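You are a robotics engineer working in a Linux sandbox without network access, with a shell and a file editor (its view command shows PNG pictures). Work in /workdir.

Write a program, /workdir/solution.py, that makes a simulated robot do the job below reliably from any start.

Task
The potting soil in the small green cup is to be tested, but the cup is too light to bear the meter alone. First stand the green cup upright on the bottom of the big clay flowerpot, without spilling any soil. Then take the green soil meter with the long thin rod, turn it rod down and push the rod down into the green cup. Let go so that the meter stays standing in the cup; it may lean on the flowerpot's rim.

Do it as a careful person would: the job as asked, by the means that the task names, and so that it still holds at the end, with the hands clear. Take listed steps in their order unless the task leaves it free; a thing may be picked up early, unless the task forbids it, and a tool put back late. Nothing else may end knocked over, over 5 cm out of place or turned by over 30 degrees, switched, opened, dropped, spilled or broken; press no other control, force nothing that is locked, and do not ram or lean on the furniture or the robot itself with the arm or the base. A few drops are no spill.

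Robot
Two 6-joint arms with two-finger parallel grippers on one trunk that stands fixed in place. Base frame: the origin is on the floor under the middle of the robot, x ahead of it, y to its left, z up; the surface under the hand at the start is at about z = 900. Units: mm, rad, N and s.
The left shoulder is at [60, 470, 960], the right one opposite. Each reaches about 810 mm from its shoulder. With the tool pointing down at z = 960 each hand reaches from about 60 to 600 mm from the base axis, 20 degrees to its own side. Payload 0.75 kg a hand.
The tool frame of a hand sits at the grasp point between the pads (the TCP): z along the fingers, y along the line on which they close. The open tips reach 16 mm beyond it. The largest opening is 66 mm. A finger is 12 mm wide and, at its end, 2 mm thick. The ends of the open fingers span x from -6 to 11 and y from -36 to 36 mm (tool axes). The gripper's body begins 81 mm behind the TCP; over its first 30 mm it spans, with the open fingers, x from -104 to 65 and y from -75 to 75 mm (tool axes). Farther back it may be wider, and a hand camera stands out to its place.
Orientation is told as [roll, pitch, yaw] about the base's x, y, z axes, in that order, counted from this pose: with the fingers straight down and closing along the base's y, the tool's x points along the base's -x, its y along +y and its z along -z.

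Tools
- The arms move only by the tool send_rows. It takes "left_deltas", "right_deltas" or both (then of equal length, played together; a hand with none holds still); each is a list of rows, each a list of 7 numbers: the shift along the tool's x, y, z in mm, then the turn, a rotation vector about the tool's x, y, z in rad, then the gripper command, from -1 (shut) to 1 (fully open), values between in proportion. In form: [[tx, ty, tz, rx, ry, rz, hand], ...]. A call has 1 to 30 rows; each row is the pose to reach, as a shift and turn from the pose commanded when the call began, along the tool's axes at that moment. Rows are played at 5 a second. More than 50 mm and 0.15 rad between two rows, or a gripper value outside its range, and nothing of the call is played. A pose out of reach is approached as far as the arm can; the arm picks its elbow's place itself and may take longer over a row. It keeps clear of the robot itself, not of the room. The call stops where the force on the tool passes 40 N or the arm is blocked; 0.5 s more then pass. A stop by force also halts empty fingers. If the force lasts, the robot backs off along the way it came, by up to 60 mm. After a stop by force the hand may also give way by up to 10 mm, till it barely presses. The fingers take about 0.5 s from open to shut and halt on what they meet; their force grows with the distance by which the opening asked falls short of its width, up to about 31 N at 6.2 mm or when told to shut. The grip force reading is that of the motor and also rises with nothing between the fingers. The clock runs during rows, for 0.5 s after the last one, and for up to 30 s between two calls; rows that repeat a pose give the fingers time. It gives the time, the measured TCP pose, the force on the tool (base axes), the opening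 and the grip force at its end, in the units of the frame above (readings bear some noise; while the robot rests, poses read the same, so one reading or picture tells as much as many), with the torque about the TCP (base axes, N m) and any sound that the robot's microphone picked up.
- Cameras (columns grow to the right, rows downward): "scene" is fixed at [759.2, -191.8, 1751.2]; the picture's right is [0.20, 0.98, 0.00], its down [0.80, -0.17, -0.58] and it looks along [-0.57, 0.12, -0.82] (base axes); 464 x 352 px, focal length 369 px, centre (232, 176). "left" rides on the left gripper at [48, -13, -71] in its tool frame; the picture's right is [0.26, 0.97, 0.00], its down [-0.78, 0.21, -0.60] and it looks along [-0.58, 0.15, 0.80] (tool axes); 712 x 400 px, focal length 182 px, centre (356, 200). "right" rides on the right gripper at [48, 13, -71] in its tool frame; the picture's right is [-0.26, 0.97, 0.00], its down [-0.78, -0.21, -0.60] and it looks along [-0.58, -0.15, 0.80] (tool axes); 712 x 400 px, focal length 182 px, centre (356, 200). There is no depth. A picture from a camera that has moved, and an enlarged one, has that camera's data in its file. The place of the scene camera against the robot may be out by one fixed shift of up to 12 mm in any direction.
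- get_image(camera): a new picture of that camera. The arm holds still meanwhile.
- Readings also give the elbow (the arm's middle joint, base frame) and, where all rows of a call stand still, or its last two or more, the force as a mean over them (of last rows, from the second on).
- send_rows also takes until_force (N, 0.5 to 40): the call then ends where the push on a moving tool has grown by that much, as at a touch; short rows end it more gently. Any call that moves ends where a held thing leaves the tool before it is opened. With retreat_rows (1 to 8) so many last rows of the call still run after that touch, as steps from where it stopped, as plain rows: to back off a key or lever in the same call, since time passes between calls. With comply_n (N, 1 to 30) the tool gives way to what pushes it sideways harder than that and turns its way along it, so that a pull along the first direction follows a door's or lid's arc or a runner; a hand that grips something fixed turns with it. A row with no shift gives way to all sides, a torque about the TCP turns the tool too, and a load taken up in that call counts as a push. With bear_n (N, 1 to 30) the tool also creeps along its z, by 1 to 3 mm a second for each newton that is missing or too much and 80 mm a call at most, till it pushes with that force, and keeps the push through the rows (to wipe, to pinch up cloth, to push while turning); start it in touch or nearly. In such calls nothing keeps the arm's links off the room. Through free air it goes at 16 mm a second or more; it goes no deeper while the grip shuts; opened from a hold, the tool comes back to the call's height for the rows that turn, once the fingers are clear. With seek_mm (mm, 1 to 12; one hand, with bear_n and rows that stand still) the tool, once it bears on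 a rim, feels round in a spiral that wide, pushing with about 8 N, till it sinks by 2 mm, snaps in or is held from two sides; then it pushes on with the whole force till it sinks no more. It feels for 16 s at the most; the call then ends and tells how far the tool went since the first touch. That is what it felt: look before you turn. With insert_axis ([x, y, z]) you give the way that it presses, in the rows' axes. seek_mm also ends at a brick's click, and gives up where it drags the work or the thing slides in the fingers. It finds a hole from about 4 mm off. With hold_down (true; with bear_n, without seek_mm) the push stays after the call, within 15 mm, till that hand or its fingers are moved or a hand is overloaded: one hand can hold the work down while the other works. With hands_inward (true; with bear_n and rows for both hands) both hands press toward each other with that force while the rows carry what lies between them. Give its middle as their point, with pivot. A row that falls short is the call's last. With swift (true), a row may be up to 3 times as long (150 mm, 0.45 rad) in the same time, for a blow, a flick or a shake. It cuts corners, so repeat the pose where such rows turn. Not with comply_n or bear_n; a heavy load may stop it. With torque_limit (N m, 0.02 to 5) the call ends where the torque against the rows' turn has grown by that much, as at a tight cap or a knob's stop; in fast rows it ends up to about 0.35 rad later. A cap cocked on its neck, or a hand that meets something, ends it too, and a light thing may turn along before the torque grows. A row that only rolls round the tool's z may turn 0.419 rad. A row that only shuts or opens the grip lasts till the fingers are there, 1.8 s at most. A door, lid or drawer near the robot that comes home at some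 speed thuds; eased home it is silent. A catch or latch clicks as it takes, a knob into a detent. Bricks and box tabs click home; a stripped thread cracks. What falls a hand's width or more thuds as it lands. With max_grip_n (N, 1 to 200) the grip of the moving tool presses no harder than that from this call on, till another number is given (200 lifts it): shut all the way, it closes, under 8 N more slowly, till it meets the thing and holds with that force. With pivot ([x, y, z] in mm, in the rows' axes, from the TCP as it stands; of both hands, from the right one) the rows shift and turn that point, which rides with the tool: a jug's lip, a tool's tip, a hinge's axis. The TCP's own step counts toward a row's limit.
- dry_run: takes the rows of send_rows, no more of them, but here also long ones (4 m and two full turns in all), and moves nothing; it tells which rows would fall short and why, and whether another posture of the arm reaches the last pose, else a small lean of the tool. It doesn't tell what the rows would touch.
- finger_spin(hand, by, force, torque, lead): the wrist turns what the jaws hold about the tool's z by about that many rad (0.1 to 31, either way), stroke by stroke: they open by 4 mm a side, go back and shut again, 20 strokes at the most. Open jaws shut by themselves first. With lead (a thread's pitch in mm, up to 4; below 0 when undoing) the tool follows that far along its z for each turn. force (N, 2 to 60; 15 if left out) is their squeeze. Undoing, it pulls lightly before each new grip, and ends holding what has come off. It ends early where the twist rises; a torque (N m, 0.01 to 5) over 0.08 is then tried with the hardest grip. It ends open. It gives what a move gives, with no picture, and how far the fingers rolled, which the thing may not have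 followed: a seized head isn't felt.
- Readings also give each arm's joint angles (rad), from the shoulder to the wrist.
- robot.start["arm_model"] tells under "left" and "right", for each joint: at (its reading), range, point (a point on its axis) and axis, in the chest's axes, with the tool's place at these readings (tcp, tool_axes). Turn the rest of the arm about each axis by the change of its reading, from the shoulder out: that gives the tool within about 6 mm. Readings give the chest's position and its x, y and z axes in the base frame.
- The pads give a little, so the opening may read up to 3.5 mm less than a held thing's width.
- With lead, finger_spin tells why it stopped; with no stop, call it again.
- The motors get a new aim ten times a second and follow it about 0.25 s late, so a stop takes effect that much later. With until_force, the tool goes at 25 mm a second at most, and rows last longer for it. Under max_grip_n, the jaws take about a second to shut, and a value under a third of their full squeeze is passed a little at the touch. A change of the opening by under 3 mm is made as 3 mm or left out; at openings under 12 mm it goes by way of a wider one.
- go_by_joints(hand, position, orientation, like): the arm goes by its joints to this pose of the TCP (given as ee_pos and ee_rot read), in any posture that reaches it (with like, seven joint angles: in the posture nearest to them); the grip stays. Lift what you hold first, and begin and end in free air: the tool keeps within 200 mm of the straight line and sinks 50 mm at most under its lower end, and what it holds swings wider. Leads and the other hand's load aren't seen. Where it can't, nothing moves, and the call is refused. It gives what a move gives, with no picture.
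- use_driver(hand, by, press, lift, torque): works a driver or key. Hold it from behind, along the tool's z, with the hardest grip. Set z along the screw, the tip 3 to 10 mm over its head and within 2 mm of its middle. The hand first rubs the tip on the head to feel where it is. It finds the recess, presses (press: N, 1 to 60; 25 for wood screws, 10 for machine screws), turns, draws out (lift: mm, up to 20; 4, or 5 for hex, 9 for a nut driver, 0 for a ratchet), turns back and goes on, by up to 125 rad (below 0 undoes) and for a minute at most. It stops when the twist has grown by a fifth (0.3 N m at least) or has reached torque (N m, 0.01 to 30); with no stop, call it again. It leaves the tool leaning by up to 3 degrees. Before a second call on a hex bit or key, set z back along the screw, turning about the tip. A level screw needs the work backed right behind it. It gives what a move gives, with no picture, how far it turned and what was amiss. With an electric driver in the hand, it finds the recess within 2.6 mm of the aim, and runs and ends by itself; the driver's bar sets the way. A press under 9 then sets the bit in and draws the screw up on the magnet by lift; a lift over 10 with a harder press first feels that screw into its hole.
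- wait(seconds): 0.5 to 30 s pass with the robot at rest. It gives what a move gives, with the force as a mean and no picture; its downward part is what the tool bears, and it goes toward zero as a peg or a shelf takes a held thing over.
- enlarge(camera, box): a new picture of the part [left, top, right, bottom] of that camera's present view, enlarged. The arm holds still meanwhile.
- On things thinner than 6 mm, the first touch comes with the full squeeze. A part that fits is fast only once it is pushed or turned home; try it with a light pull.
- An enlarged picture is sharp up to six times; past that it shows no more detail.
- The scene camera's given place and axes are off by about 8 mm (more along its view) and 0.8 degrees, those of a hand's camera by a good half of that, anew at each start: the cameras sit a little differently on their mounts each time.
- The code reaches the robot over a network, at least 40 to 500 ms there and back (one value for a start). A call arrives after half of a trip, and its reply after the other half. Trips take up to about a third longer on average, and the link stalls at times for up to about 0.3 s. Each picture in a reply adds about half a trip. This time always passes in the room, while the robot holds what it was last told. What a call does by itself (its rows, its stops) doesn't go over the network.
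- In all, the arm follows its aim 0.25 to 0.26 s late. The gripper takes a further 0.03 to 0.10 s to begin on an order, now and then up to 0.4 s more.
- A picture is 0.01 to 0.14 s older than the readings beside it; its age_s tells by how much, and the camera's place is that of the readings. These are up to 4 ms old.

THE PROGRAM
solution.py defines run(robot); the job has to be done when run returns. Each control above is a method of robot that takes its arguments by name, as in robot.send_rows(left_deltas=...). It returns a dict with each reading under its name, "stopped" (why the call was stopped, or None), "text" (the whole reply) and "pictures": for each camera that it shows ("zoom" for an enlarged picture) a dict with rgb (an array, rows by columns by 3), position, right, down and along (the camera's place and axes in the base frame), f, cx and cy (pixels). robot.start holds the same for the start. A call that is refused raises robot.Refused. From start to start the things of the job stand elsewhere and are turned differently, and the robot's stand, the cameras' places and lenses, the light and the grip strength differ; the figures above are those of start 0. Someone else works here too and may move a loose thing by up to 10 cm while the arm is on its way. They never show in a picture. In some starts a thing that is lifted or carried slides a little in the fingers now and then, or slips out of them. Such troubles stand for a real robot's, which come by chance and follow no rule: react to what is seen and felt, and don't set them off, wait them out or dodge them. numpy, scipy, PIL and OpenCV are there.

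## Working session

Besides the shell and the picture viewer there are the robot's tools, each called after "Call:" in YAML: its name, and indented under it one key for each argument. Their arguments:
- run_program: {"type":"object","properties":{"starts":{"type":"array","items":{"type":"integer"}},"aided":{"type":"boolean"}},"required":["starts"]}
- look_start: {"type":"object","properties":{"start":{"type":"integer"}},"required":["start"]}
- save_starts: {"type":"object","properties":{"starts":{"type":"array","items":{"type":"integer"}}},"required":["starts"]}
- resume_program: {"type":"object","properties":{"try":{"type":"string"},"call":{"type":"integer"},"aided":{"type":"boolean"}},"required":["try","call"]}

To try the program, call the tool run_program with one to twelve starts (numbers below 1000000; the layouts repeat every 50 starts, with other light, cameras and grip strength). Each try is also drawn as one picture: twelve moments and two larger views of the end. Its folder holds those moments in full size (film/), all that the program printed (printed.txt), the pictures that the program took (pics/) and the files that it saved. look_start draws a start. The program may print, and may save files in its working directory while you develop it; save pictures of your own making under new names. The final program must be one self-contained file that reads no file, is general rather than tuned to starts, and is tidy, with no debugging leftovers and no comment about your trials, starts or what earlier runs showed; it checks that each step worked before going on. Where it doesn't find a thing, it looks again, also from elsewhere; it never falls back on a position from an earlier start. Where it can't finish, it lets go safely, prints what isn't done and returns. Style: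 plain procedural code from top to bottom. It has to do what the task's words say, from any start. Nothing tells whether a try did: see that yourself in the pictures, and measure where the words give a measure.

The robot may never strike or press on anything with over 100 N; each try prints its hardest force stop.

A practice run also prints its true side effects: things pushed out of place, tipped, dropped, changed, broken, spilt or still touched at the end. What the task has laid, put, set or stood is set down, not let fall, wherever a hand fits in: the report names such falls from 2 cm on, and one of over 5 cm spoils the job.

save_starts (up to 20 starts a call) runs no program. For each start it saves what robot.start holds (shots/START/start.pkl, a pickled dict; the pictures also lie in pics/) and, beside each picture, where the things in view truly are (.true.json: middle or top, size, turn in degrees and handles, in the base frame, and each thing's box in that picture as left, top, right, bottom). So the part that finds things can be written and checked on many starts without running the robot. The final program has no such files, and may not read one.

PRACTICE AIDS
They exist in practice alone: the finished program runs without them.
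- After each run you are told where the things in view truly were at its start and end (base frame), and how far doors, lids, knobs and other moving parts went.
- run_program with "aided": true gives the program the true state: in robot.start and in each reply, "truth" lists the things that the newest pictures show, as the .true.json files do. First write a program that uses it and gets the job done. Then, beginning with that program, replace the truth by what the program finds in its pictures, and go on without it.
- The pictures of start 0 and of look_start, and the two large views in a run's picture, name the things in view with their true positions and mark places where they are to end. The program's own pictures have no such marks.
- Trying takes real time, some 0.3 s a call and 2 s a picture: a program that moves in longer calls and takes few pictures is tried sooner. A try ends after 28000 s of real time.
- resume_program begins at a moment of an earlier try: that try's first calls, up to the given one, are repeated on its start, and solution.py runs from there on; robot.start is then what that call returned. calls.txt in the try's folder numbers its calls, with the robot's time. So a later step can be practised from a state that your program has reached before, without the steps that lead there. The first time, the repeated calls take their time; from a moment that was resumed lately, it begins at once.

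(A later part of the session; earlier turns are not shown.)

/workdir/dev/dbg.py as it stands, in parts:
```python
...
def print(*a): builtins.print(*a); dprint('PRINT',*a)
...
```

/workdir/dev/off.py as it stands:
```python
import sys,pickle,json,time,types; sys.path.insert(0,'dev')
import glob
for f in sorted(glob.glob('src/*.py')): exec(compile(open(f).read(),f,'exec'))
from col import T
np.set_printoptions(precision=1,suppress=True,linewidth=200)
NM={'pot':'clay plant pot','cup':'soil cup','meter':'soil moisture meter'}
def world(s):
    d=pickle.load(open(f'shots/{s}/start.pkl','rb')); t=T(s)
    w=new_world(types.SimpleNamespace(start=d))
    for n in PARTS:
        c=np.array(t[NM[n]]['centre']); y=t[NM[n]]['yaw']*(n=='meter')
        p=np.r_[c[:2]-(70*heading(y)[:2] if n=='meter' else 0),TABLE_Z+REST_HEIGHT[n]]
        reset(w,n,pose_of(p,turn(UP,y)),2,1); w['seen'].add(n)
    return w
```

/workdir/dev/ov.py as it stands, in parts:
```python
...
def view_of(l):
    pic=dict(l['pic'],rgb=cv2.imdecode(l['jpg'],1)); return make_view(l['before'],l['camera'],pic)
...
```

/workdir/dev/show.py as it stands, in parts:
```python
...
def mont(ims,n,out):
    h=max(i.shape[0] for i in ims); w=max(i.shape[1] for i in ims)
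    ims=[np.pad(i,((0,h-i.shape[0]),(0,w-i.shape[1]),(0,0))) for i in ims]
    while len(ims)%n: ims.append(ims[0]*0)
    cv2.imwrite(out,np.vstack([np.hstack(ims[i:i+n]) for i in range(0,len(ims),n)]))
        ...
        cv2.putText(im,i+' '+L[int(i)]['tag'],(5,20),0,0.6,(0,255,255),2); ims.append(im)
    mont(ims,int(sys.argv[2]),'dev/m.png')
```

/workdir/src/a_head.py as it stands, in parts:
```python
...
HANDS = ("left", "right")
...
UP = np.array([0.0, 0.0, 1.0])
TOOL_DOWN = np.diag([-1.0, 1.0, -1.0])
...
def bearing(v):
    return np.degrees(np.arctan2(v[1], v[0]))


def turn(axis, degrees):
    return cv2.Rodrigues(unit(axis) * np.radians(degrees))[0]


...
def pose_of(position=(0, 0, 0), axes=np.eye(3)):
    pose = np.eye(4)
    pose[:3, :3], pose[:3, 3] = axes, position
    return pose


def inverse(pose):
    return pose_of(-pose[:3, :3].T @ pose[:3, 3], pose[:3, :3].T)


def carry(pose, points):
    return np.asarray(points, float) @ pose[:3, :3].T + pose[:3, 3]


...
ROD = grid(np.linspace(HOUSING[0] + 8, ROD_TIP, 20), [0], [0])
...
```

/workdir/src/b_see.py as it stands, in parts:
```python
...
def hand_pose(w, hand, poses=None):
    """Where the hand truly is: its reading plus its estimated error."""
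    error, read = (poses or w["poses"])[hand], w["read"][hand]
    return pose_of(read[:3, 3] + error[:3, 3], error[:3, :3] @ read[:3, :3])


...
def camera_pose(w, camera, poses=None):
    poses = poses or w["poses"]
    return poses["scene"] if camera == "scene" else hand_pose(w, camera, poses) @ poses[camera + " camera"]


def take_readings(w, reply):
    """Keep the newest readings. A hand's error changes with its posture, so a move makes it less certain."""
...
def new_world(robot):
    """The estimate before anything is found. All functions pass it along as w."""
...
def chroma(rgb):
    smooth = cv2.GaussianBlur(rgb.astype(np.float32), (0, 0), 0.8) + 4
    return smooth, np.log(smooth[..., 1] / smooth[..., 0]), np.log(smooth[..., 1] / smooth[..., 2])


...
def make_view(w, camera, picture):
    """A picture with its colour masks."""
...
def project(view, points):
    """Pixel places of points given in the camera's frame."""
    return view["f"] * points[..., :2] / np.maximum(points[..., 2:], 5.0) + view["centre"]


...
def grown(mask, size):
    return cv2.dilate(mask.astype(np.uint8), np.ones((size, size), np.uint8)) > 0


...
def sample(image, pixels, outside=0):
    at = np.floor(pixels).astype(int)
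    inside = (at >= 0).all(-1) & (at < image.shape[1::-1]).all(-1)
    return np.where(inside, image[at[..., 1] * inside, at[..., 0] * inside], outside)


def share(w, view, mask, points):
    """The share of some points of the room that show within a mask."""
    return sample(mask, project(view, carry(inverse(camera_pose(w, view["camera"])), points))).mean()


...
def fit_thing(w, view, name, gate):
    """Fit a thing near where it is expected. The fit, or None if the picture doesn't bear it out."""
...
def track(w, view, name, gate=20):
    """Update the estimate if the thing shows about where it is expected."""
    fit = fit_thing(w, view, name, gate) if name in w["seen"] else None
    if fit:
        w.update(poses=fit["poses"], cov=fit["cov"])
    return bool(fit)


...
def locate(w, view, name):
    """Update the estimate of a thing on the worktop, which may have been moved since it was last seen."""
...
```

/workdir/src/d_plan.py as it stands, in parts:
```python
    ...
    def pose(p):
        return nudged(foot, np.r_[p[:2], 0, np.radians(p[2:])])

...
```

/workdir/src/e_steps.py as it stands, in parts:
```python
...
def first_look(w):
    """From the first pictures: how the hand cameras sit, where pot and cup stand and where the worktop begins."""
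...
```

```bash
cd /workdir && cat src/c_move.py src/d_plan.py; ls dev; head -70 runs/028_start723/calls.txt | cut -c1-170
```

```text
# ---------------------------------------------------------------- looking

def hand_view(w, hand):
    return make_view(w, hand, w["robot"].get_image(camera=hand)["pictures"][hand])


def scene_view(w, around=None, radius=170):
    """The whole picture of the scene camera, or an enlarged part around a point."""
    if around is not None:
        whole = w["robot"].start["pictures"]["scene"]
        size = np.array(whole["rgb"].shape[1::-1])
        point = carry(inverse(w["poses"]["scene"]), around)
        half = size * min(0.5, radius * whole["f"] / max(point[2], 100) / size[1])
        middle = np.clip(whole["f"] * point[:2] / max(point[2], 100) + (whole["cx"], whole["cy"]), half, size - half)
        if half[0] < 0.45 * size[0]:
            box = [int(round(v)) for v in (*(middle - half), *(middle + half))]
            return make_view(w, "scene", w["robot"].enlarge(camera="scene", box=box)["pictures"]["zoom"])
    return make_view(w, "scene", w["robot"].get_image(camera="scene")["pictures"]["scene"])


# ---------------------------------------------------------------- the arms

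LINK_TO_TOOL = np.array([[0.0, 0, 1], [0, 1, 0], [-1, 0, 0]])


def arm_of(w, hand):
    """The shoulder's place and the lengths of upper arm, forearm and hand."""
    if hand + " arm" not in w:
        start = w["robot"].start
        model = start["arm_model"][hand]
        chain = np.array([model["point"][1], model["point"][3], model["point"][5], model["tcp"]])
        w[hand + " arm"] = (chain[0] + start["chest position"], *np.linalg.norm(np.diff(chain, axis=0), axis=1))
    return w[hand + " arm"]


def joints_of(w, hand, pose):
    """Elbow-up joint angles in degrees: swing, upper arm's rise, elbow's bend and the wrist's roll, bend, roll.
    Also how many mm the arm is short of being stretched out."""
    shoulder, upper, fore, tool = arm_of(w, hand)
    wrist = pose[:3, 3] - tool * pose[:3, 2] - shoulder
    span = np.linalg.norm(wrist)
    bend = np.arccos(np.clip((span ** 2 - upper ** 2 - fore ** 2) / (2 * upper * fore), -1, 1))
    rise = np.arcsin(wrist[2] / span) + np.arctan2(fore * np.sin(bend), upper + fore * np.cos(bend))
    swing = bearing(wrist)
    m = (turn(UP, swing) @ turn((0, 1, 0), np.degrees(bend - rise))).T @ pose[:3, :3] @ LINK_TO_TOOL.T
    wrist_angles = np.arctan2(m[1, 0], -m[2, 0]), np.arccos(np.clip(m[0, 0], -1, 1)), np.arctan2(m[0, 1], m[0, 2])
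    return np.r_[swing, np.degrees([rise, bend, *wrist_angles])], upper + fore - span


def pose_at(w, hand, joints):
    """The hand's pose, as read, at these joint angles."""
    shoulder, upper, fore, tool = arm_of(w, hand)
    along, across = (1, 0, 0), (0, 1, 0)
    upper_axes = turn(UP, joints[0]) @ turn(across, -joints[1])
    fore_axes = upper_axes @ turn(across, joints[2])
    axes = fore_axes @ turn(along, joints[3]) @ turn(across, joints[4]) @ turn(along, joints[5])
    return pose_of(shoulder + upper * upper_axes[:, 0] + fore * fore_axes[:, 0] + tool * axes[:, 0],
                   axes @ LINK_TO_TOOL)


def as_read(w, hand, pose):
    """What the readings will be when the hand truly has this pose."""
    error = w["poses"][hand]
    return pose_of(pose[:3, 3] - error[:3, 3], error[:3, :3].T @ pose[:3, :3])


def as_true(w, hand, read):
    error = w["poses"][hand]
    return pose_of(read[:3, 3] + error[:3, 3], error[:3, :3] @ read[:3, :3])


def slack(w, hand, pose):
    """How far the pose is from the nearest limit of the arm, in mm or degrees; below 0 it is out of reach."""
    (swing, rise, bend, roll, wrist, twist), stretch = joints_of(w, hand, as_read(w, hand, pose))
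    return min(stretch - 4, 100 - abs(swing), rise - 11, 140 - bend, 172 - abs(roll), wrist - 12, 123 - wrist,
               172 - abs(twist))


def play(w, hand, waypoints, speed=100):
    """Move through true poses, starting and ending gently. Returns why the move was stopped, or None."""
    path = [w["read"][hand]] + [as_read(w, hand, pose) for pose in waypoints]
    legs = [difference(a, b) for a, b in zip(path, path[1:])]
    rows_needed = [max(np.linalg.norm(leg[:3]) * 5 / speed, np.linalg.norm(leg[3:]) / min(0.1, speed / 900), 1e-6)
                   for leg in legs]
    marks = np.r_[0, np.cumsum(rows_needed)]
    count = int(np.ceil(marks[-1])) + (2 if marks[-1] > 2 else 0)
    pace = np.minimum(3, np.minimum(np.arange(1, count + 1), np.arange(count, 0, -1)))
    targets = []
    for mark in marks[-1] * np.cumsum(pace) / pace.sum():
        k = min(np.searchsorted(marks, mark, side="right") - 1, len(legs) - 1)
        targets.append(nudged(path[k], legs[k] * (mark - marks[k]) / rows_needed[k]))
    origin, grip = path[0], 2 * w["opening"][hand] / FULL_OPENING - 1
    for chunk in np.array_split(np.array(targets), 1 + (count - 1) // 30):
        rows = [[*difference(np.eye(4), inverse(origin) @ target).tolist(), grip] for target in chunk]
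        try:
            stopped = take_readings(w, w["robot"].send_rows(**{hand + "_deltas": rows}))["stopped"]
        except w["robot"].Refused:
            stopped = "refused"
        if stopped:
            return stopped
        origin = chunk[-1]
    return None


def settle(w, hand, pose):
    """The soft joints come to rest off their aim: correct a few times. Returns the distance that is left."""
    for _ in range(3):
        mm, degrees = apart(hand_pose(w, hand), pose)
        if mm < 2.5 and degrees < 2.5 or mm > 25 or play(w, hand, [pose]):
            break
    return apart(hand_pose(w, hand), pose)[0]


def set_fingers(w, hand, opening):
    w["opening"][hand] = opening
    rows = [[0, 0, 0, 0, 0, 0, 2 * opening / FULL_OPENING - 1]] * 3
    take_readings(w, w["robot"].send_rows(**{hand + "_deltas": rows}))
    return w["readings"][hand + "_grip_width"]


# ---------------------------------------------------------------- planning

def standing(w, but=None):
    """The things that have been seen and aren't in a hand."""
    return [name for name in PARTS if name in w["seen"] and name != but and not w["holder"].get(name)]


def hand_and_load(w, hand):
    """Points on the hand and on what it holds, in the hand's frame."""
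    load = [carry(w["poses"][name], SURFACE[name]) for name in SURFACE if w["holder"].get(name) == hand]
    return np.vstack([hand_points(w["opening"][hand]), *load])


def room(w, points, names):
    """Each point's distance from the nearest of the named things; below 0 within a wall."""
    gaps = [np.full(len(points), 200.0)]
    for name in names:
        local = carry(inverse(w["poses"][name]), points)
        if name == "meter":
            gaps.append(np.linalg.norm(np.maximum(abs(local) - HOUSING, 0), axis=1))
            gaps.append(np.linalg.norm(local - np.clip(local, 0, (ROD_TIP, 0, 0)), axis=1) - 2)
        else:
            inside, outside = WALLS[name]
            radius, z, height = np.hypot(local[:, 0], local[:, 1]), local[:, 2], outside[0][-1]
            sideways = np.maximum(np.interp(z, *inside) - radius, radius - np.interp(z, *outside))
            gaps.append(np.where(z > height, np.hypot(np.maximum(sideways, 0), z - height), sideways))
    return np.min(gaps, 0)


def headroom(w, points):
    """How high points are above the worktop, with each thing on it taken as a steep hill."""
    gaps = [points[..., 2] - TABLE_Z - 30, points[..., 0] - FREE_X[0], FREE_X[1] - points[..., 0]]
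    for name in standing(w):
        hull = carry(w["poses"][name], np.vstack(PARTS[name]))
        middle = hull[:, :2].mean(0)
        beyond = np.linalg.norm(points[..., :2] - middle, axis=-1) - np.linalg.norm(hull[:, :2] - middle, axis=1).max()
        gaps.append(points[..., 2] - hull[:, 2].max() + 3 * np.maximum(beyond, 0))
    return np.min(gaps, 0)


def route(w, hand, goal):
    """Poses through free air to the goal: a line in joint angles, bowed so that it keeps clear and its load stays
    over the worktop. None if blocked."""
    body, with_cup = hand_and_load(w, hand)[::2], w["holder"].get("cup") == hand
    loads = [w["poses"][name] for name in SURFACE if w["holder"].get(name) == hand]
    first, last = (joints_of(w, hand, as_read(w, hand, pose))[0] for pose in (hand_pose(w, hand), goal))
    t = np.linspace(0, 1, 17)[:, None]

    def poses(bow):
        line = first + t * (last - first) + 6 * t * (1 - t) * ((1 - t) * bow[:6] + t * bow[6:])
        return [as_true(w, hand, pose_at(w, hand, joints)) for joints in line]

    def margins(path):
        tilts = [angle_between(pose[:3, :3] @ w["poses"]["cup"][:3, 2], UP) * with_cup for pose in path]
        return np.c_[headroom(w, np.array([carry(pose, body) for pose in path])).min(1),
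                     [3 * slack(w, hand, pose) for pose in path], 3 * (45 - np.array(tilts))]

    def faults(bow):
        inner = poses(bow)[1:-1]
        outward = [0.2 * max(0, w["edge"] + EDGE_BERTH - (pose @ load)[0, 3]) for pose in inner for load in loads]
        return np.r_[np.maximum(0, [35, 15, 20] - margins(inner)).ravel(), outward, 0.4 * bow]

    path = poses(least_squares(faults, np.zeros(12), x_scale=10.0, ftol=0.01, max_nfev=25).x)
    left = margins(path)
    return path[1:] if (left.min(0) > np.minimum(np.minimum(left[0], left[-1]) - 8, [10, 0, 0])).all() else None


def eased(w, hand, foot, grip, body, walls, firmness):
    """A held thing's pose near foot and as high that keeps off the walls and in reach, and the margin that is left.
    The hand's pose (grip) and the points (body) are given in its frame. Firmness holds against shifts and turns."""
    def pose(p):
        return nudged(foot, np.r_[p[:2], 0, np.radians(p[2:])])

    def margins(p):
        return room(w, carry(pose(p), body), walls), slack(w, hand, pose(p) @ grip)

    def faults(p):
        gaps, reach = margins(p)
        return np.r_[6 * np.exp(-gaps / 6), 3 * max(0, 4 - reach), 0.15 * max(0, 25 - reach), np.multiply(firmness, p)]

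    best = least_squares(faults, np.zeros(5), bounds=(-12, 12), x_scale=3.0, ftol=1e-3, max_nfev=25).x
    gaps, reach = margins(best)
    return pose(best), min(gaps.min(), 2 * reach + 4)


def way_up(w, hand, foot, grip, body, walls):
    """Poses of a held thing from foot to above the pot, each eased off the walls, and the least margin on the way."""
    way, least = [foot], np.inf
    while way[-1][2, 3] < TABLE_Z + POT_HEIGHT + 20:
        step = (10 + 0.05 * (way[-1][2, 3] - foot[2, 3])) / max(way[-1][2, 2], 0.5)
        pose, margin = eased(w, hand, shifted(way[-1], step * way[-1][:3, 2]), grip, body, walls, (.3, .3, .4, .4, .4))
        way, least = way + [pose], min(least, margin)
    return way, least


def cup_grasp(hand, azimuth):
    """The hand's pose in the cup's frame when it pinches the wall at this azimuth, its camera over the opening."""
    outward = heading(azimuth)
    closing = outward if hand == "left" else -outward
    axes = turn(np.cross(UP, outward), 3) @ np.c_[np.cross(UP, closing), closing, -UP]
    return pose_of(outward * (CUP_RIM - 1.5) + UP * (CUP_HEIGHT - 7) - 4 * axes[:, 0], axes)


def meter_grasp(pitch, roll=0, along=0, flip=0):
    """The hand's pose in the meter's frame when it takes the housing by its sides, its camera looking at the tip."""
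    axes = turn((1, 0, 0), roll) @ turn(UP, flip) @ turn((0, 1, 0), -pitch) @ TOOL_DOWN
    lowest = (np.vstack(both(FINGER_END, 52)) @ axes[2]).min()
    pads = axes @ PADS
    return pose_of((along - pads[0], -pads[1], 3 - HOUSING[2] - lowest), axes)


def cup_plan(w, hand, grip):
    """The hand's way from the cup's place on the pot's floor up to a height of the cup's foot, and its margin."""
    grip = pose_of(axes=turn(UP, -bearing(grip[:3, 3]))) @ grip
    body = np.vstack([carry(grip, hand_points(CUP_RELEASE)), SURFACE["cup"] * [0.92, 0.92, 1]])
    floor = w["poses"]["pot"][:3, 3] + POT_FLOOR * UP
    # With reach to spare, the hand goes in where it leaves the cup near the other arm, which brings the meter.
    own, other = arm_of(w, hand)[0] - floor, arm_of(w, OTHER_HAND[hand])[0] - floor
    spare = np.clip((570 - np.linalg.norm(own)) / 90, 0, 0.8)
    side = bearing((1 - spare) * unit(own) - spare * unit(other))
    foot = pose_of(floor - 8 * heading(side), turn(UP, side))
    foot, margin = eased(w, hand, foot, grip, body, ["pot"], (.5, .5, 4, 4, .2))
    way, least = way_up(w, hand, foot, grip, body, ["pot"])
    return [pose @ grip for pose in way], min(margin, least)


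def leaning(tip, toward, lean):
    """The frame of the rod's tip when the meter stands there, faces that way and leans that way."""
    return pose_of(tip, turn(UP, toward) @ turn((0, 1, 0), lean))


def withdrawn(pose, toward):
    return shifted(pose, 90 * heading(toward) + 50 * UP)


def cup_offset(w, toward):
    return (w["poses"]["cup"][:3, 3] - w["poses"]["pot"][:3, 3]) @ heading(toward)


def meter_facing(w, hand, grip):
    """The way that the meter should face and lean: one that suits the arm, and best where the cup is near the rim."""
    grip = inverse(TIP_FRAME) @ grip
    tip, points = carry(w["poses"]["cup"], (0, 0, CUP_FLOOR)), hand_points(FULL_OPENING)

    def worth(toward):
        leant = leaning(tip, toward, 22) @ grip
        poses = [leaning(tip, toward, 8) @ grip, leant, withdrawn(leant, toward)]
        margin = min(*[slack(w, hand, pose) for pose in poses], headroom(w, carry(poses[-1], points)).min())
        return min(margin, 18 + 0.1 * margin) + 0.8 * cup_offset(w, toward)

    return max(range(0, 360, 8), key=worth)


def tip_place(w, toward):
    """Where the rod's tip goes: so far back that the leaning rod passes the cup's rim and the pot bears the meter."""
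    forward = np.clip(1.2 * cup_offset(w, toward) - 5, -8, 4)
    return carry(w["poses"]["cup"], (0, 0, CUP_FLOOR)) + forward * heading(toward)


def meter_plan(w, hand, grip, toward):
    """The hand's way from the meter's place in the cup up to a height of the rod's tip, and its margin."""
    grip = inverse(TIP_FRAME) @ grip
    body = np.vstack([carry(grip, hand_points(FULL_OPENING)), carry(inverse(TIP_FRAME), SURFACE["meter"])])
    foot = leaning(tip_place(w, toward), toward, 10)
    foot, margin = eased(w, hand, foot, grip, body, ["pot", "cup"], (2, 2, .6, .6, .3))
    way, least = way_up(w, hand, foot, grip, body, ["pot", "cup"])
    return [pose @ grip for pose in way], min(margin, least)


def entry_plan(w, hand, name, grip, toward=None):
    if name == "cup":
        return cup_plan(w, hand, grip)
    return meter_plan(w, hand, grip, meter_facing(w, hand, grip) if toward is None else toward)


def grasp_margin(w, hand, name, pose):
    """What is left of reach and room when the hand goes along its fingers to take a thing with this pose."""
    poses = [pose, backed(pose, 45), shifted(pose, 35 * UP)]
    points = np.vstack([carry(p, hand_points(PICK_OPENING[name])[::2]) for p in poses])
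    return min(*[slack(w, hand, p) for p in poses], room(w, points, standing(w, name)).min() - 3,
               FREE_X[1] - points[:, 0].max(), 3 * (points[:, 2].min() - TABLE_Z + 6))


def grasps(hand, name, final):
    """Grasps in the thing's frame, each with a price. Only final ones serve to put the meter in the cup."""
    if name == "cup":
        return [(cup_grasp(hand, azimuth), 0) for azimuth in range(0, 360, 15)]
    return [(meter_grasp(pitch, roll, along, flip), 0.2 * abs(pitch - 25 * final) + 0.6 * abs(roll) + 0.2 * abs(along))
            for pitch in ((25, 35, 15, 5) if final else (0, 15, -15, 30, -30)) for roll in (0, 6, -6, 12, -12)
            for along in (0, -15, 15) for flip in ((0,) if final else (0, 180))]


def best_grasp(w, hand, name, pose, final):
    """The best grasp of the thing at this pose, or None if there is none with room and reach."""
    best, best_worth = None, -np.inf
    for grasp, price in grasps(hand, name, final):
        margin = grasp_margin(w, hand, name, pose @ grasp)
        worth = min(margin, 12 + 0.1 * margin) - price
        if margin > 1 and worth > best_worth:
            best, best_worth = grasp, worth
    return best


def usual_grasp(w, hand, name, pose):
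    if name == "cup":
        return cup_grasp(hand, bearing(carry(inverse(pose), arm_of(w, hand)[0])))
    return meter_grasp(25)


def free_spots(w, name):
    """Poses of a thing on parts of the worktop that are seen to be bare, or lie behind the job's own things."""
    view = scene_view(w)
    own = drawn(view, [part for each in standing(w) for part in in_view(w, view, each, PARTS[each])])
    bare = (view["pale"] | grown(own, 7)).astype(np.uint8)
    bare = cv2.morphologyEx(bare, cv2.MORPH_CLOSE, np.ones((5, 5), np.uint8))
    under = rings([(25, 0), (55, 0)], 16) if name == "cup" else grid(np.linspace(-55, 190, 12), (-35, 0, 35), [-11])
    spots = [pose_of(place, turn(UP, yaw))
             for place in grid(range(w["edge"] + 57, 480, 25), range(-330, 400, 30), [TABLE_Z + REST_HEIGHT[name]])
             for yaw in range(0, 360, 30)]
    return [spot for spot in spots
            if carry(spot, under)[:, 0].min() > w["edge"] and share(w, view, bare, carry(spot, under)) > 0.95
            and room(w, carry(spot, SURFACE[name]), standing(w, name)).min() > 20]


def best_spot(w, hand, name, grip, spots, next_hand):
    """The spot where the hand, with this grip, can set a thing down and from which next_hand can best go on."""
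    def worth(spot):
        now = grasp_margin(w, hand, name, spot @ grip)
        if now < 1:
            return -np.inf
        then = grasp_margin(w, next_hand, name, spot @ usual_grasp(w, next_hand, name, spot))
        return min(now, then, 14) - 0.01 * sum(apart(thing_pose(w, name), spot))

    worths = [worth(spot) for spot in spots]
    return spots[np.argmax(worths)] if max(worths, default=-np.inf) > -np.inf else None
cams.py
col.py
dbg.py
edge.py
edge2.py
edges.py
ends.py
err.py
exp1.py
fing.py
fing2.py
last.py
leak.py
lean.py
lib0.py
lights.pkl
m.png
m1.png
m2.png
m3.png
m4.png
m40.png
m48.png
m49.png
m5.png
mont.py
mount.pkl
off.py
ov.py
rect.py
refit.py
rod.pkl
seq.py
shape.py
shape2.py
show.py
slides.sh
solution_v1.py
study.py
sum.sh
summ.py
t1.py
t10.py
t11.py
t12.py
t13.py
t2.py
t3.py
t4.py
t5.py
t6.py
t7.py
t8.py
t9.py
tsee.py
vis0.py
1 0.4 s enlarge
2 0.7 s enlarge
3 0.9 s enlarge
4 1.1 s enlarge
5 3.7 s send_rows
6 3.8 s get_image
7 6.3 s send_rows
8 6.5 s get_image
9 8.2 s send_rows
10 8.3 s get_image
11 9.4 s send_rows
12 10.9 s send_rows
13 10.9 s get_image
14 13.4 s send_rows
15 13.5 s get_image
16 16.5 s send_rows
17 16.6 s get_image
18 20.1 s send_rows
19 20.2 s get_image
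20 23.1 s send_rows
21 23.2 s get_image
22 25.7 s send_rows
23 25.8 s get_image
24 28.1 s send_rows
25 28.2 s get_image
26 30.6 s send_rows
27 33.3 s send_rows
28 33.4 s get_image
29 37.5 s send_rows
30 37.6 s enlarge
31 37.9 s enlarge
32 38.1 s enlarge
33 38.8 s get_image
34 44.0 s send_rows
35 44.1 s get_image
36 46.4 s send_rows
37 46.5 s get_image
38 49.4 s send_rows
39 49.5 s enlarge
40 49.8 s enlarge
41 50.0 s enlarge
42 51.5 s send_rows
43 51.6 s get_image
44 54.1 s send_rows
45 54.2 s get_image
46 56.3 s send_rows
47 56.4 s get_image
48 57.6 s send_rows
49 59.0 s send_rows
50 59.1 s get_image
51 61.4 s send_rows
52 61.5 s get_image
53 64.7 s send_rows
54 64.8 s get_image
55 72.3 s send_rows
56 72.4 s get_image
57 72.7 s enlarge
58 75.1 s send_rows
59 75.2 s get_image
60 75.5 s enlarge
61 78.3 s send_rows
62 78.4 s get_image
63 78.8 s enlarge
64 82.4 s send_rows
65 82.5 s get_image
66 82.9 s enlarge
67 84.0 s send_rows
68 85.8 s send_rows
69 86.8 s send_rows
70 87.6 s send_rows
```

```bash
cd /workdir && cat dev/show.py dev/lib0.py dev/dbg.py; python3 - <<'E'
import sys,cv2
sys.path.insert(0,'dev'); from show import mont
ims=[]
for n in ['003_zoom','004_zoom','035_zoom','036_zoom','037_zoom','038_scene','041_right','043_right','046_zoom','047_zoom','048_zoom','050_right']:
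    im=cv2.imread(f'runs/028_start723/pics/{n}.png'); print(n,im.shape)
    if 'right' in n: im=im[:,90:620]
    im=cv2.resize(im,(464,352)); cv2.putText(im,n,(3,14),0,.5,(0,0,255),1); ims.append(im)
mont(ims,3,'dev/m.png')
E
```

```text
import pickle,sys,cv2,numpy as np
def mont(ims,n,out):
    h=max(i.shape[0] for i in ims); w=max(i.shape[1] for i in ims)
    ims=[np.pad(i,((0,h-i.shape[0]),(0,w-i.shape[1]),(0,0))) for i in ims]
    while len(ims)%n: ims.append(ims[0]*0)
    cv2.imwrite(out,np.vstack([np.hstack(ims[i:i+n]) for i in range(0,len(ims),n)]))
if __name__=='__main__':
    L=pickle.load(open(sys.argv[1]+'/log.pkl','rb'))
    print([(i,l['tag']) for i,l in enumerate(L)])
    ims=[]
    for i in sys.argv[4:]:
        im=L[int(i)]['pic']['rgb'][:,:,::-1]
        im=(255*(im/255.)**float(sys.argv[3])).astype(np.uint8).copy()
        cv2.putText(im,i+' '+L[int(i)]['tag'],(5,20),0,0.6,(0,255,255),2); ims.append(im)
    mont(ims,int(sys.argv[2]),'dev/m.png')
import numpy as np, pickle, cv2
from scipy.spatial.transform import Rotation as Ro
np.set_printoptions(precision=2,suppress=True,linewidth=200)
DOWN=np.diag([-1.,1,-1])
S={}
LOG=[]
def note(r):
    for k,v in r.items():
        if k.startswith(('left_','right_')) or k=='time': S[k]=v
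    return r
def pose(h):
    return np.array(S[h+'_ee_pos'],float), Ro.from_euler('xyz',S[h+'_ee_rot']).as_matrix()@DOWN
def rz(a): return Ro.from_euler('z',a,degrees=True).as_matrix()
def ry(a): return Ro.from_euler('y',a,degrees=True).as_matrix()
def rx(a): return Ro.from_euler('x',a,degrees=True).as_matrix()
def move(robot,h,p,R,g=1,step=30,turn=0.12,**kw):
    p0,R0=pose(h)
    d=R0.T@(np.array(p,float)-p0); w=Ro.from_matrix(R0.T@R).as_rotvec()
    n=int(max(1,np.ceil(np.linalg.norm(d)/step),np.ceil(np.linalg.norm(w)/turn)))
    n=min(n,30)
    rows=[[*(d*i/n).tolist(),*(w*i/n).tolist(),g] for i in range(1,n+1)]
    r=note(robot.send_rows(**{h+'_deltas':rows},**kw))
    p1,R1=pose(h)
    print(h,'move ->',np.array(p),'err',p1-p,np.degrees(Ro.from_matrix(R1@R.T).as_rotvec()),'F',S[h+'_contact_force'],r['stopped'])
    return r
def snap(robot,cam,tag,at=None,w=None):
    if at is None: r=robot.get_image(camera=cam); pic=r['pictures'][cam]
    else:
        p=robot.start['pictures']['scene']; c=np.array(at)-p['position']; z=c@p['along']
        u=p['cx']+p['f']*(c@p['right'])/z; v=p['cy']+p['f']*(c@p['down'])/z; w=w*p['f']/z
        r=robot.enlarge(camera=cam,box=[int(u-w*1.32),int(v-w),int(u+w*1.32),int(v+w)]); pic=r['pictures']['zoom']
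    LOG.append(dict(tag=tag,pic=pic,S=dict(S),truth=r.get('truth')))
    pickle.dump(LOG,open('log.pkl','wb'))
    return pic
def truth(r,name):
    return [t for t in r['truth'] if t['name']==name][0]


# ======== development hooks
import pickle
np.set_printoptions(precision=1,suppress=True,linewidth=200)
LOG=[]
import builtins
_F=open('dbg.txt','w')
def dprint(*a): builtins.print(*a,file=_F,flush=True)
def print(*a): builtins.print(*a); dprint('PRINT',*a)
NM={'pot':'clay plant pot','cup':'soil cup','meter':'soil moisture meter'}
TR={}
class Spy:
    def __init__(s,r): s.r=r; s.start=r.start; s.Refused=r.Refused; s.n=0; s.t=0; s.eat(r.start)
    def eat(s,rep):
        for t in rep.get('truth') or []:
            if 'centre' in t: TR[t['name']]=t
        s.t=rep.get('time',s.t)
    def __getattr__(s,k):
        def f(**kw):
            rep=getattr(s.r,k)(**kw); s.n+=1; s.eat(rep)
            if rep.get('stopped'): dprint(f'   [{s.n}] STOPPED',rep['stopped'])
            for key in rep:
                if 'sound' in key or 'heard' in key or 'short' in key: dprint(f'   [{s.n}]',key,rep[key])
            return rep
        return f
def snapshot(w): return {k:(dict(v) if isinstance(v,dict) else set(v) if isinstance(v,set) else v) for k,v in w.items() if k!='robot'}
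_mv=make_view
def make_view(w,camera,picture):
    v=_mv(w,camera,picture); v['n']=w['robot'].n
    LOG.append(dict(n=w['robot'].n,camera=camera,pic={k:picture[k] for k in('f','cx','cy')},jpg=cv2.imencode('.png',picture['rgb'])[1],before=snapshot(w),truth=dict(TR)))
    return v
def say(w,name):
    p=thing_pose(w,name); t=TR.get(NM[name]); c=carry(p,{'pot':[0,0,70],'cup':[0,0,42.5],'meter':[70,0,0]}[name])
    tilt=angle_between(p[:3,2],UP) if name!='meter' else angle_between(p[:3,0],-UP)
    o=f'{name} {c} tilt {tilt:.1f}'
    if t and 'truth' in w['robot'].start: o+=f" true {t['centre']} t{t.get('tilt')}"
    if name=='meter': o+=f" tip {carry(p,[180,0,0])}"
    if w['holder'].get(name): o+=f" inhand {w['poses'][name][:3,3]} ax {np.degrees(w['poses'][name][:3,0 if name=='meter' else 2])} depth {grip_depth(name,w['poses'][name]):.1f}"
    return o
def hook(fn):
    def f(w,view,name,*a,**k):
        ok=fn(w,view,name,*a,**k); c=view['camera']
        e='' if c=='scene' else f" err {w['poses'][c][:3,3]} {np.degrees(rotation_vector(w['poses'][c][:3,:3]))}"
        if w['robot'].__class__ is Spy and name in w['seen']:
            dprint(f"   [{view.get('n')}] {c} {fn.__name__} {'ok ' if ok else 'NO '}"+(say(w,name)+e if ok else name))
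        if LOG: LOG[-1]['after']=snapshot(w)
        return ok
    return f
HUSH=[0]
def st(w,h,tag): dprint(f"[{w['robot'].n}]",tag,hand_pose(w,h)[:3,3],'F',np.array(w['readings'][h+'_contact_force']),'w',w['readings'][h+'_grip_width'],'q',joints_of(w,h,w['read'][h])[0].round().astype(int))
track=hook(track); in_fingers=hook(in_fingers)
_play=play
def play(w,hand,*a,**k):
    r=_play(w,hand,*a,**k); st(w,hand,'  at '+hand[0]); return r
_sf=set_fingers
def set_fingers(w,hand,o):
    r=_sf(w,hand,o); st(w,hand,f'  fingers {o}'); return r
def traced(fn):
    def f(w,*a,**k):
        lab=fn.__name__+' '+' '.join(x for x in a if isinstance(x,str))
        r=fn(w,*a,**k)
        dprint(f"[{w['robot'].n} t{w['robot'].t:.0f}] == {lab} ->",r if isinstance(r,(bool,np.bool_,str,float,type(None))) else f'margin {r[1]:.1f}' if isinstance(r,tuple) else 'yes')
        return r
    return f
for _n in 'find pick fetch set_down lay_aside lift lower stand_cup stand_meter travel rise entry_plan settle relay cup_in_pot meter_in_cup press_down lean_on_rim rod_in_sight'.split():
    if _n in globals(): globals()[_n]=traced(globals()[_n])
_run=run
def run(robot):
    try: _run(Spy(robot))
    finally: pickle.dump(LOG,open('log.pkl','wb'))
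003_zoom (352, 464, 3)
004_zoom (352, 464, 3)
035_zoom (352, 464, 3)
036_zoom (352, 464, 3)
037_zoom (352, 464, 3)
038_scene (352, 464, 3)
041_right (400, 712, 3)
043_right (400, 712, 3)
046_zoom (352, 464, 3)
047_zoom (352, 464, 3)
048_zoom (352, 464, 3)
050_right (400, 712, 3)
```

View /workdir/dev/m.png

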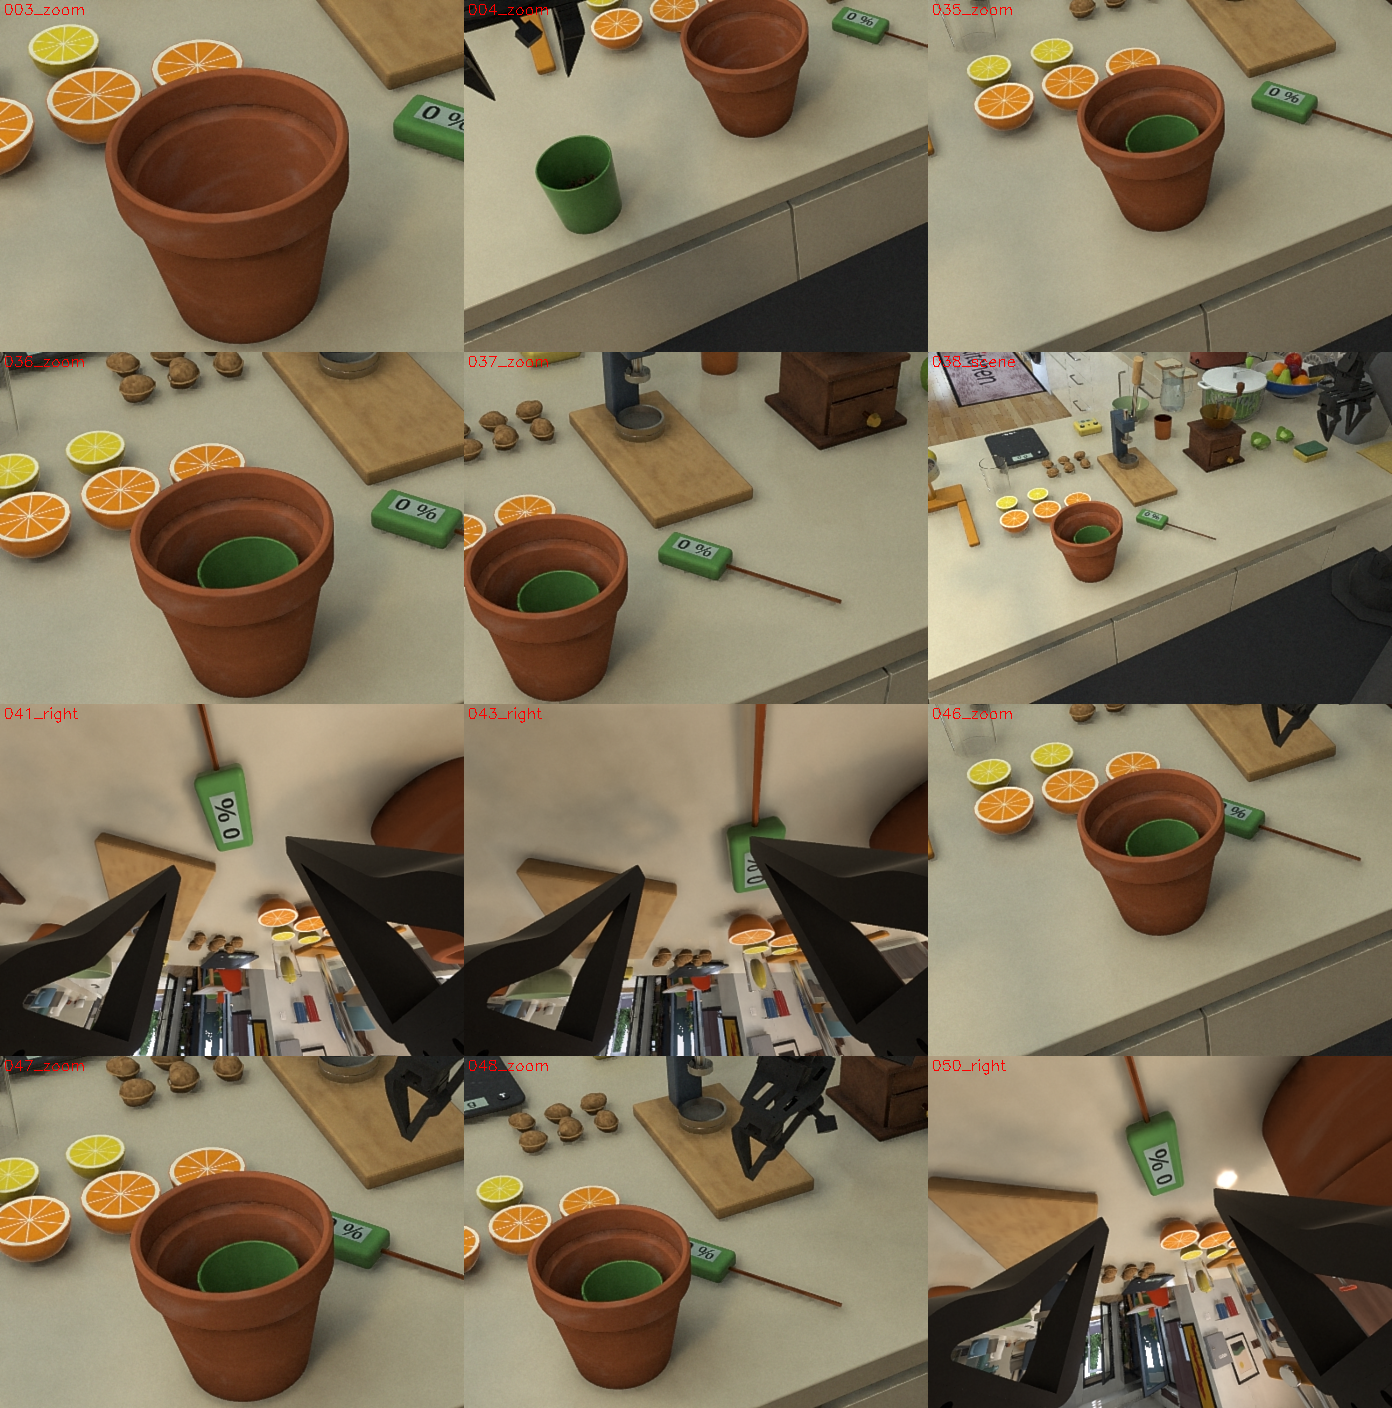

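```bash
cd /workdir && ls runs/*/log.pkl | wc -l; ls runs/*/log.pkl | sed 's/_start.*//' | uniq -c; cat runs/028_start723/pics/043_right.json; echo; cat runs/028_start723/pics/048_zoom.json; echo; cat runs/028_start723/pics/000_right.json; grep -l rod dev/*.py; nproc; free -g; ls shots | head -60 | tr '\n' ' '
```

```text
68
      1 runs/005
      1 runs/006
      1 runs/007
      1 runs/008
      3 runs/009
      6 runs/010
      6 runs/011
      6 runs/012
     11 runs/013
     12 runs/014
     12 runs/015
      4 runs/022
      4 runs/023
{"position": [413.1, -103.6, 1019.6], "right": [-0.336, 0.9382, 0.0834], "down": [0.605, 0.1472, 0.7824], "along": [0.7218, 0.3133, -0.6171], "f": 182.3, "cx": 356.0, "cy": 200.0, "age_s": 0.026}
{"position": [-276.1, 327.0, 1604.0], "right": [-0.4675, -0.884, 0.0], "down": [-0.5656, 0.2991, -0.7685], "along": [0.6793, -0.3593, -0.6398], "f": 946.4, "cx": 310.8, "cy": 209.8, "age_s": 0.034}
{"position": [251.4, -456.4, 1229.7], "right": [0.259, 0.9659, -0.0015], "down": [0.7788, -0.2078, 0.5918], "along": [0.5713, -0.1544, -0.8061], "f": 182.3, "cx": 356.0, "cy": 200.0, "age_s": 0.048}dev/dbg.py
dev/edges.py
dev/solution_v1.py
dev/t10.py
2
               total        used        free      shared  buff/cache   available
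Mem:               3           0           3           0           0           3
Swap:              0           0           0
0 1 10 11 12 13 14 15 16 17 18 19 2 20 2000 2001 2002 2003 2004 2005 2006 2007 2008 2009 2010 2011 2012 2013 2014 2015 2016 2017 2018 2019 2020 2021 2022 2023 2024 2025 2026 2027 2028 2029 2030 2031 2032 2033 2034 2035 2036 2037 2038 2039 21 22 23 24 25 26 
```

Call:
save_starts:
  starts: [723]

```text
shots/723: start.pkl, pics/000_scene.true.json, pics/000_right.true.json, pics/000_left.true.json
```

```bash
cd /workdir && cat dev/t10.py | head -50; cat build.sh
```

```text
exec(open('dev/off.py').read())
import ov
rows=[]
for d in sorted(glob.glob('runs/0[12]*_*')):
    try: L=pickle.load(open(d+'/log.pkl','rb'))
    except Exception: continue
    for l in L:
        w=l.get('after')
        if not w or l['camera']=='scene' or 'meter' not in w['seen'] or w['holder'].get('meter'): continue
        p=w['poses']['meter']; h=inverse(p)@hand_pose(w,l['camera'])
        if abs(p[2,3]-911)>5 or not 45<np.linalg.norm(h[:3,3])<135 or h[0,0]>-.7 or abs(h[1,3])>30 or apart(l['before']['poses']['meter'],p)[0]>25: continue
        v=ov.view_of(l); m=grown(v['rod'],5); a=share(w,v,m,carry(p,ROD))
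        v['rod']=m; fake=[share(w,v,m,carry(p@pose_of((0,y,0)),ROD)) for y in(-25,25)]
        rows.append((d[5:],l['n'],int(np.linalg.norm(h[:3,3])),float(a),float(max(fake))))
a=np.array([r[3:] for r in rows]); np.set_printoptions(precision=2); print(len(a),np.percentile(a[:,0],[0,2,5,25,50]),np.percentile(a[:,1],[50,90,95,99,100]))
print(sorted(rows,key=lambda r:r[3])[:5],sorted(rows,key=lambda r:-r[4])[:3])
#!/bin/bash
cd /workdir; cat src/[a-z]_*.py > solution.py; [ "$1" = final ] || cat dev/dbg.py >> solution.py; python3 -m pyflakes solution.py 2>/dev/null; python3 -c "import ast;ast.parse(open('solution.py').read())"; wc -l solution.py
```

```bash
cd /workdir && cat dev/off.py dev/ov.py; cat > dev/rp.py <<'E'
exec(open('dev/off.py').read())
class R: pass
def load(run,start):
    r=R(); r.start=pickle.load(open(f'shots/{start}/start.pkl','rb'))
    r.start['pictures']={c:pic(run,'000_'+c) for c in('scene','left','right')}
    w=new_world(r); w['mount']={h:w['poses'][h+' camera'].copy() for h in HANDS}
    return w
def pic(run,n):
    j=json.load(open(f'runs/{run}/pics/{n}.json')); j['rgb']=cv2.imread(f'runs/{run}/pics/{n}.png')[:,:,::-1].copy(); return j
def go(w,run,n):
    p=pic(run,n); c=n[4:].replace('zoom','scene')
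    if c!='scene':
        told=pose_of(p['position'],Rotation.from_matrix(np.c_[p['right'],p['down'],p['along']]).as_matrix())@inverse(w['mount'][c])
        take_readings(w,{c+'_ee_pos':told[:3,3],c+'_ee_rot':Rotation.from_matrix(told[:3,:3]@TOOL_DOWN).as_euler('xyz')})
    return make_view(w,c,p)
if __name__=='__main__':
    import json
    run='028_start723'; w=load(run,723); first_look(w)
    for n in '001_zoom 002_zoom 004_zoom 037_zoom 041_right 043_right 048_zoom 050_right 052_right 055_right'.split():
        v=go(w,run,n)
        if n in('041_right','050_right'): track(w,v,'pot')
        ok=locate(w,v,'meter'); p=w['poses']['meter']
        print(n,ok,p[:3,3].round(),round(bearing(p[:3,0])),'rod',share(w,v,grown(v['rod'],5),carry(p,ROD)),'other',share(w,v,grown(v['rod'],5),carry(p,-ROD)))
E
python3 -c "import json" ; sed -i '1a import json' dev/rp.py; python3 dev/rp.py
```

```text
import sys,pickle,json,time,types; sys.path.insert(0,'dev')
import glob
for f in sorted(glob.glob('src/*.py')): exec(compile(open(f).read(),f,'exec'))
from col import T
np.set_printoptions(precision=1,suppress=True,linewidth=200)
NM={'pot':'clay plant pot','cup':'soil cup','meter':'soil moisture meter'}
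def world(s):
    d=pickle.load(open(f'shots/{s}/start.pkl','rb')); t=T(s)
    w=new_world(types.SimpleNamespace(start=d))
    for n in PARTS:
        c=np.array(t[NM[n]]['centre']); y=t[NM[n]]['yaw']*(n=='meter')
        p=np.r_[c[:2]-(70*heading(y)[:2] if n=='meter' else 0),TABLE_Z+REST_HEIGHT[n]]
        reset(w,n,pose_of(p,turn(UP,y)),2,1); w['seen'].add(n)
    return w
import sys,pickle,os; sys.path.insert(0,'dev')
exec(open('src/a_head.py').read()+open('src/b_see.py').read())
from show import mont
def view_of(l):
    pic=dict(l['pic'],rgb=cv2.imdecode(l['jpg'],1)); return make_view(l['before'],l['camera'],pic)
def overlay(l,key='after'):
    v=view_of(l); w=l.get(key,l['before']); im=(255*(v['rgb'][:,:,::-1]/255.)**.7).astype('u1').copy()
    for n,col in(('pot',(255,255,0)),('cup',(0,255,255)),('meter',(255,0,255))):
        if n not in w['seen']: continue
        T=inverse(camera_pose(w,l['camera']))@thing_pose(w,n)
        for p in PARTS[n]+([ROD] if n=='meter' else []):
            q=carry(T,p)
            if q[:,2].min()<5: continue
            cv2.polylines(im,[np.round(cv2.convexHull(np.clip(project(v,q)-.5,-5000,5000).astype('f4'))*16).astype('i4')],True,col,1,cv2.LINE_AA,4)
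    cv2.putText(im,f"{l['n']} {l['camera']}",(5,18),0,.6,(0,0,255),2)
    return im
def load(run):
    import glob
    return pickle.load(open(glob.glob(f'runs/{run}*')[0]+'/log.pkl','rb'))
if __name__=='__main__':
    L=load(sys.argv[1]); print([(l['n'],l['camera'][0]) for l in L])
    ims=[overlay(l) for n in sys.argv[3:] for l in L if str(l['n'])==n or str(l['n'])+l['camera'][0]==n]
    if ims: mont(ims,int(sys.argv[2]),'dev/m.png')
001_zoom True [485. -72. 911.] -144 rod 1.0 other 0.1
002_zoom True [485. -72. 911.] -144 rod 0.75 other 0.0
004_zoom True [485. -72. 911.] -144 rod 0.45 other 0.0
037_zoom True [485. -72. 911.] -144 rod 1.0 other 0.0
041_right True [483. -73. 911.] -144 rod 0.25 other 0.0
043_right True [495.  -1. 911.] 36 rod 0.5 other 0.45
048_zoom True [495.  -3. 911.] 36 rod 0.05 other 1.0
050_right True [495.  -3. 911.] 36 rod 0.55 other 0.25
052_right True [495.  -3. 911.] 36 rod 0.5 other 0.15
055_right True [495.  -3. 911.] 36 rod 0.3 other 0.15
```

```bash
cd /workdir && cat > dev/t14.py <<'E'
exec(open('dev/rp.py').read().split("if __name__")[0])
import ov
def ev(w,v,pose,th,side=7):
    _,orr,_=v['ch']; red=(orr-w['light'][v['camera']][0])<th
    out=0
    for swing in np.arange(-5,5.1,1):
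        s=inverse(camera_pose(w,v['camera']))@pose@pose_of(axes=turn(UP,swing))
        on,a,b=(sample(m,project(v,carry(s,ROD+(0,y,0)))) for m,y in((red,0),(v['pale'],side),(v['pale'],-side)))
        out=max(out,np.sum((on>0)&(a>0)&(b>0)))
    return out
rows=[]
for d in sorted(glob.glob('runs/0[12]*_*')):
    try: L=pickle.load(open(d+'/log.pkl','rb'))
    except Exception: continue
    for l in L:
        w=l.get('after')
        if not w or 'meter' not in w['seen'] or w['holder'].get('meter'): continue
        p=w['poses']['meter']
        if abs(p[2,3]-911)>5 or np.allclose(p,l['before']['poses']['meter']): continue
        v=ov.view_of(l); v['ch']=chroma(v['rgb'])
        if fit_thing(w,v,'meter',6) is None: continue
        kind='scene'; dist=0
        if l['camera']!='scene':
            h=inverse(p)@hand_pose(w,l['camera']); dist=np.linalg.norm(h[:3,3])
            kind='hover' if 45<dist<135 and h[0,0]<-.7 and abs(h[1,3])<30 else 'near' if dist<=45 and h[0,0]<-.7 else 'other'
        r=[d[5:],l['n'],kind,int(dist)]
        for th in(-.15,-.25,-.34):
            r.append([int(ev(w,v,p@pose_of(axes=turn(UP,a)),th)) for a in(0,180,45,90,135,225,270,315)])
        rows.append(r)
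pickle.dump(rows,open('dev/rod2.pkl','wb'))
for kind in('scene','hover','near','other'):
    for k in range(3):
        a=np.array([r[4+k] for r in rows if r[2]==kind])
        print(kind,k,len(a),'true',np.percentile(a[:,0],[0,2,5,25,50]),'flip',np.percentile(a[:,1],[50,90,99,100]),'else',np.percentile(a[:,2:],[90,99,100]),'worst diff',(a[:,1]-a[:,0]).max())
run='028_start723'; w=load(run,723); first_look(w)
for n in '001_zoom 002_zoom 004_zoom 037_zoom 041_right 043_right 048_zoom 050_right 052_right 055_right'.split():
    v=go(w,run,n); v['ch']=chroma(v['rgb'])
    if n in('041_right','050_right'): track(w,v,'pot')
    ok=locate(w,v,'meter'); p=w['poses']['meter']
    print(n,round(bearing(p[:3,0])),[[int(ev(w,v,p@pose_of(axes=turn(UP,a)),th)) for a in(0,180)] for th in(-.15,-.25,-.34)])
E
time python3 dev/t14.py
```

```text
scene 0 355 true [ 0.  0.  0.  6. 19.] flip [ 0.  0. 19. 19.] else [0. 0. 1.] worst diff 19
scene 1 355 true [ 0.  0.  0.  6. 18.] flip [ 0.  0. 19. 19.] else [0. 0. 0.] worst diff 19
scene 2 355 true [ 0.  0.  0.  5. 16.] flip [ 0.  0. 19. 19.] else [0. 0. 0.] worst diff 19
hover 0 149 true [ 0.  0. 12. 18. 19.] flip [0. 0. 5. 7.] else [0. 0. 0.] worst diff 7
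hover 1 149 true [ 0.   0.   5.4 11.  17. ] flip [0. 0. 5. 7.] else [0. 0. 0.] worst diff 7
hover 2 149 true [0. 0. 0. 3. 9.] flip [0. 0. 5. 7.] else [0. 0. 0.] worst diff 7
near 0 92 true [ 9.  10.6 11.  16.  17. ] flip [0. 0. 0. 0.] else [0. 0. 0.] worst diff -9
near 1 92 true [ 4.   4.8  5.5 10.  14. ] flip [0. 0. 0. 0.] else [0. 0. 0.] worst diff -4
near 2 92 true [0. 0. 0. 3. 8.] flip [0. 0. 0. 0.] else [0. 0. 0.] worst diff 0
other 0 149 true [0. 0. 0. 0. 5.] flip [ 0.  0. 17. 19.] else [0. 0. 1.] worst diff 19
other 1 149 true [0. 0. 0. 0. 3.] flip [ 0.   0.  12.5 17. ] else [0. 0. 0.] worst diff 17
other 2 149 true [0. 0. 0. 0. 0.] flip [ 0.  0.  9. 16.] else [0. 0. 0.] worst diff 16
001_zoom -144 [[20, 0], [19, 0], [19, 0]]
002_zoom -144 [[15, 0], [15, 0], [14, 0]]
004_zoom -144 [[9, 0], [9, 0], [4, 0]]
037_zoom -144 [[20, 0], [19, 0], [19, 0]]
041_right -144 [[5, 0], [5, 0], [5, 0]]
043_right 36 [[0, 9], [0, 9], [0, 9]]
048_zoom 36 [[0, 19], [0, 18], [0, 18]]
050_right 36 [[0, 5], [0, 5], [0, 5]]
052_right 36 [[0, 3], [0, 3], [0, 3]]
055_right 36 [[0, 3], [0, 3], [0, 3]]
real	1m24.647s
user	1m25.393s
sys	0m0.827s
```

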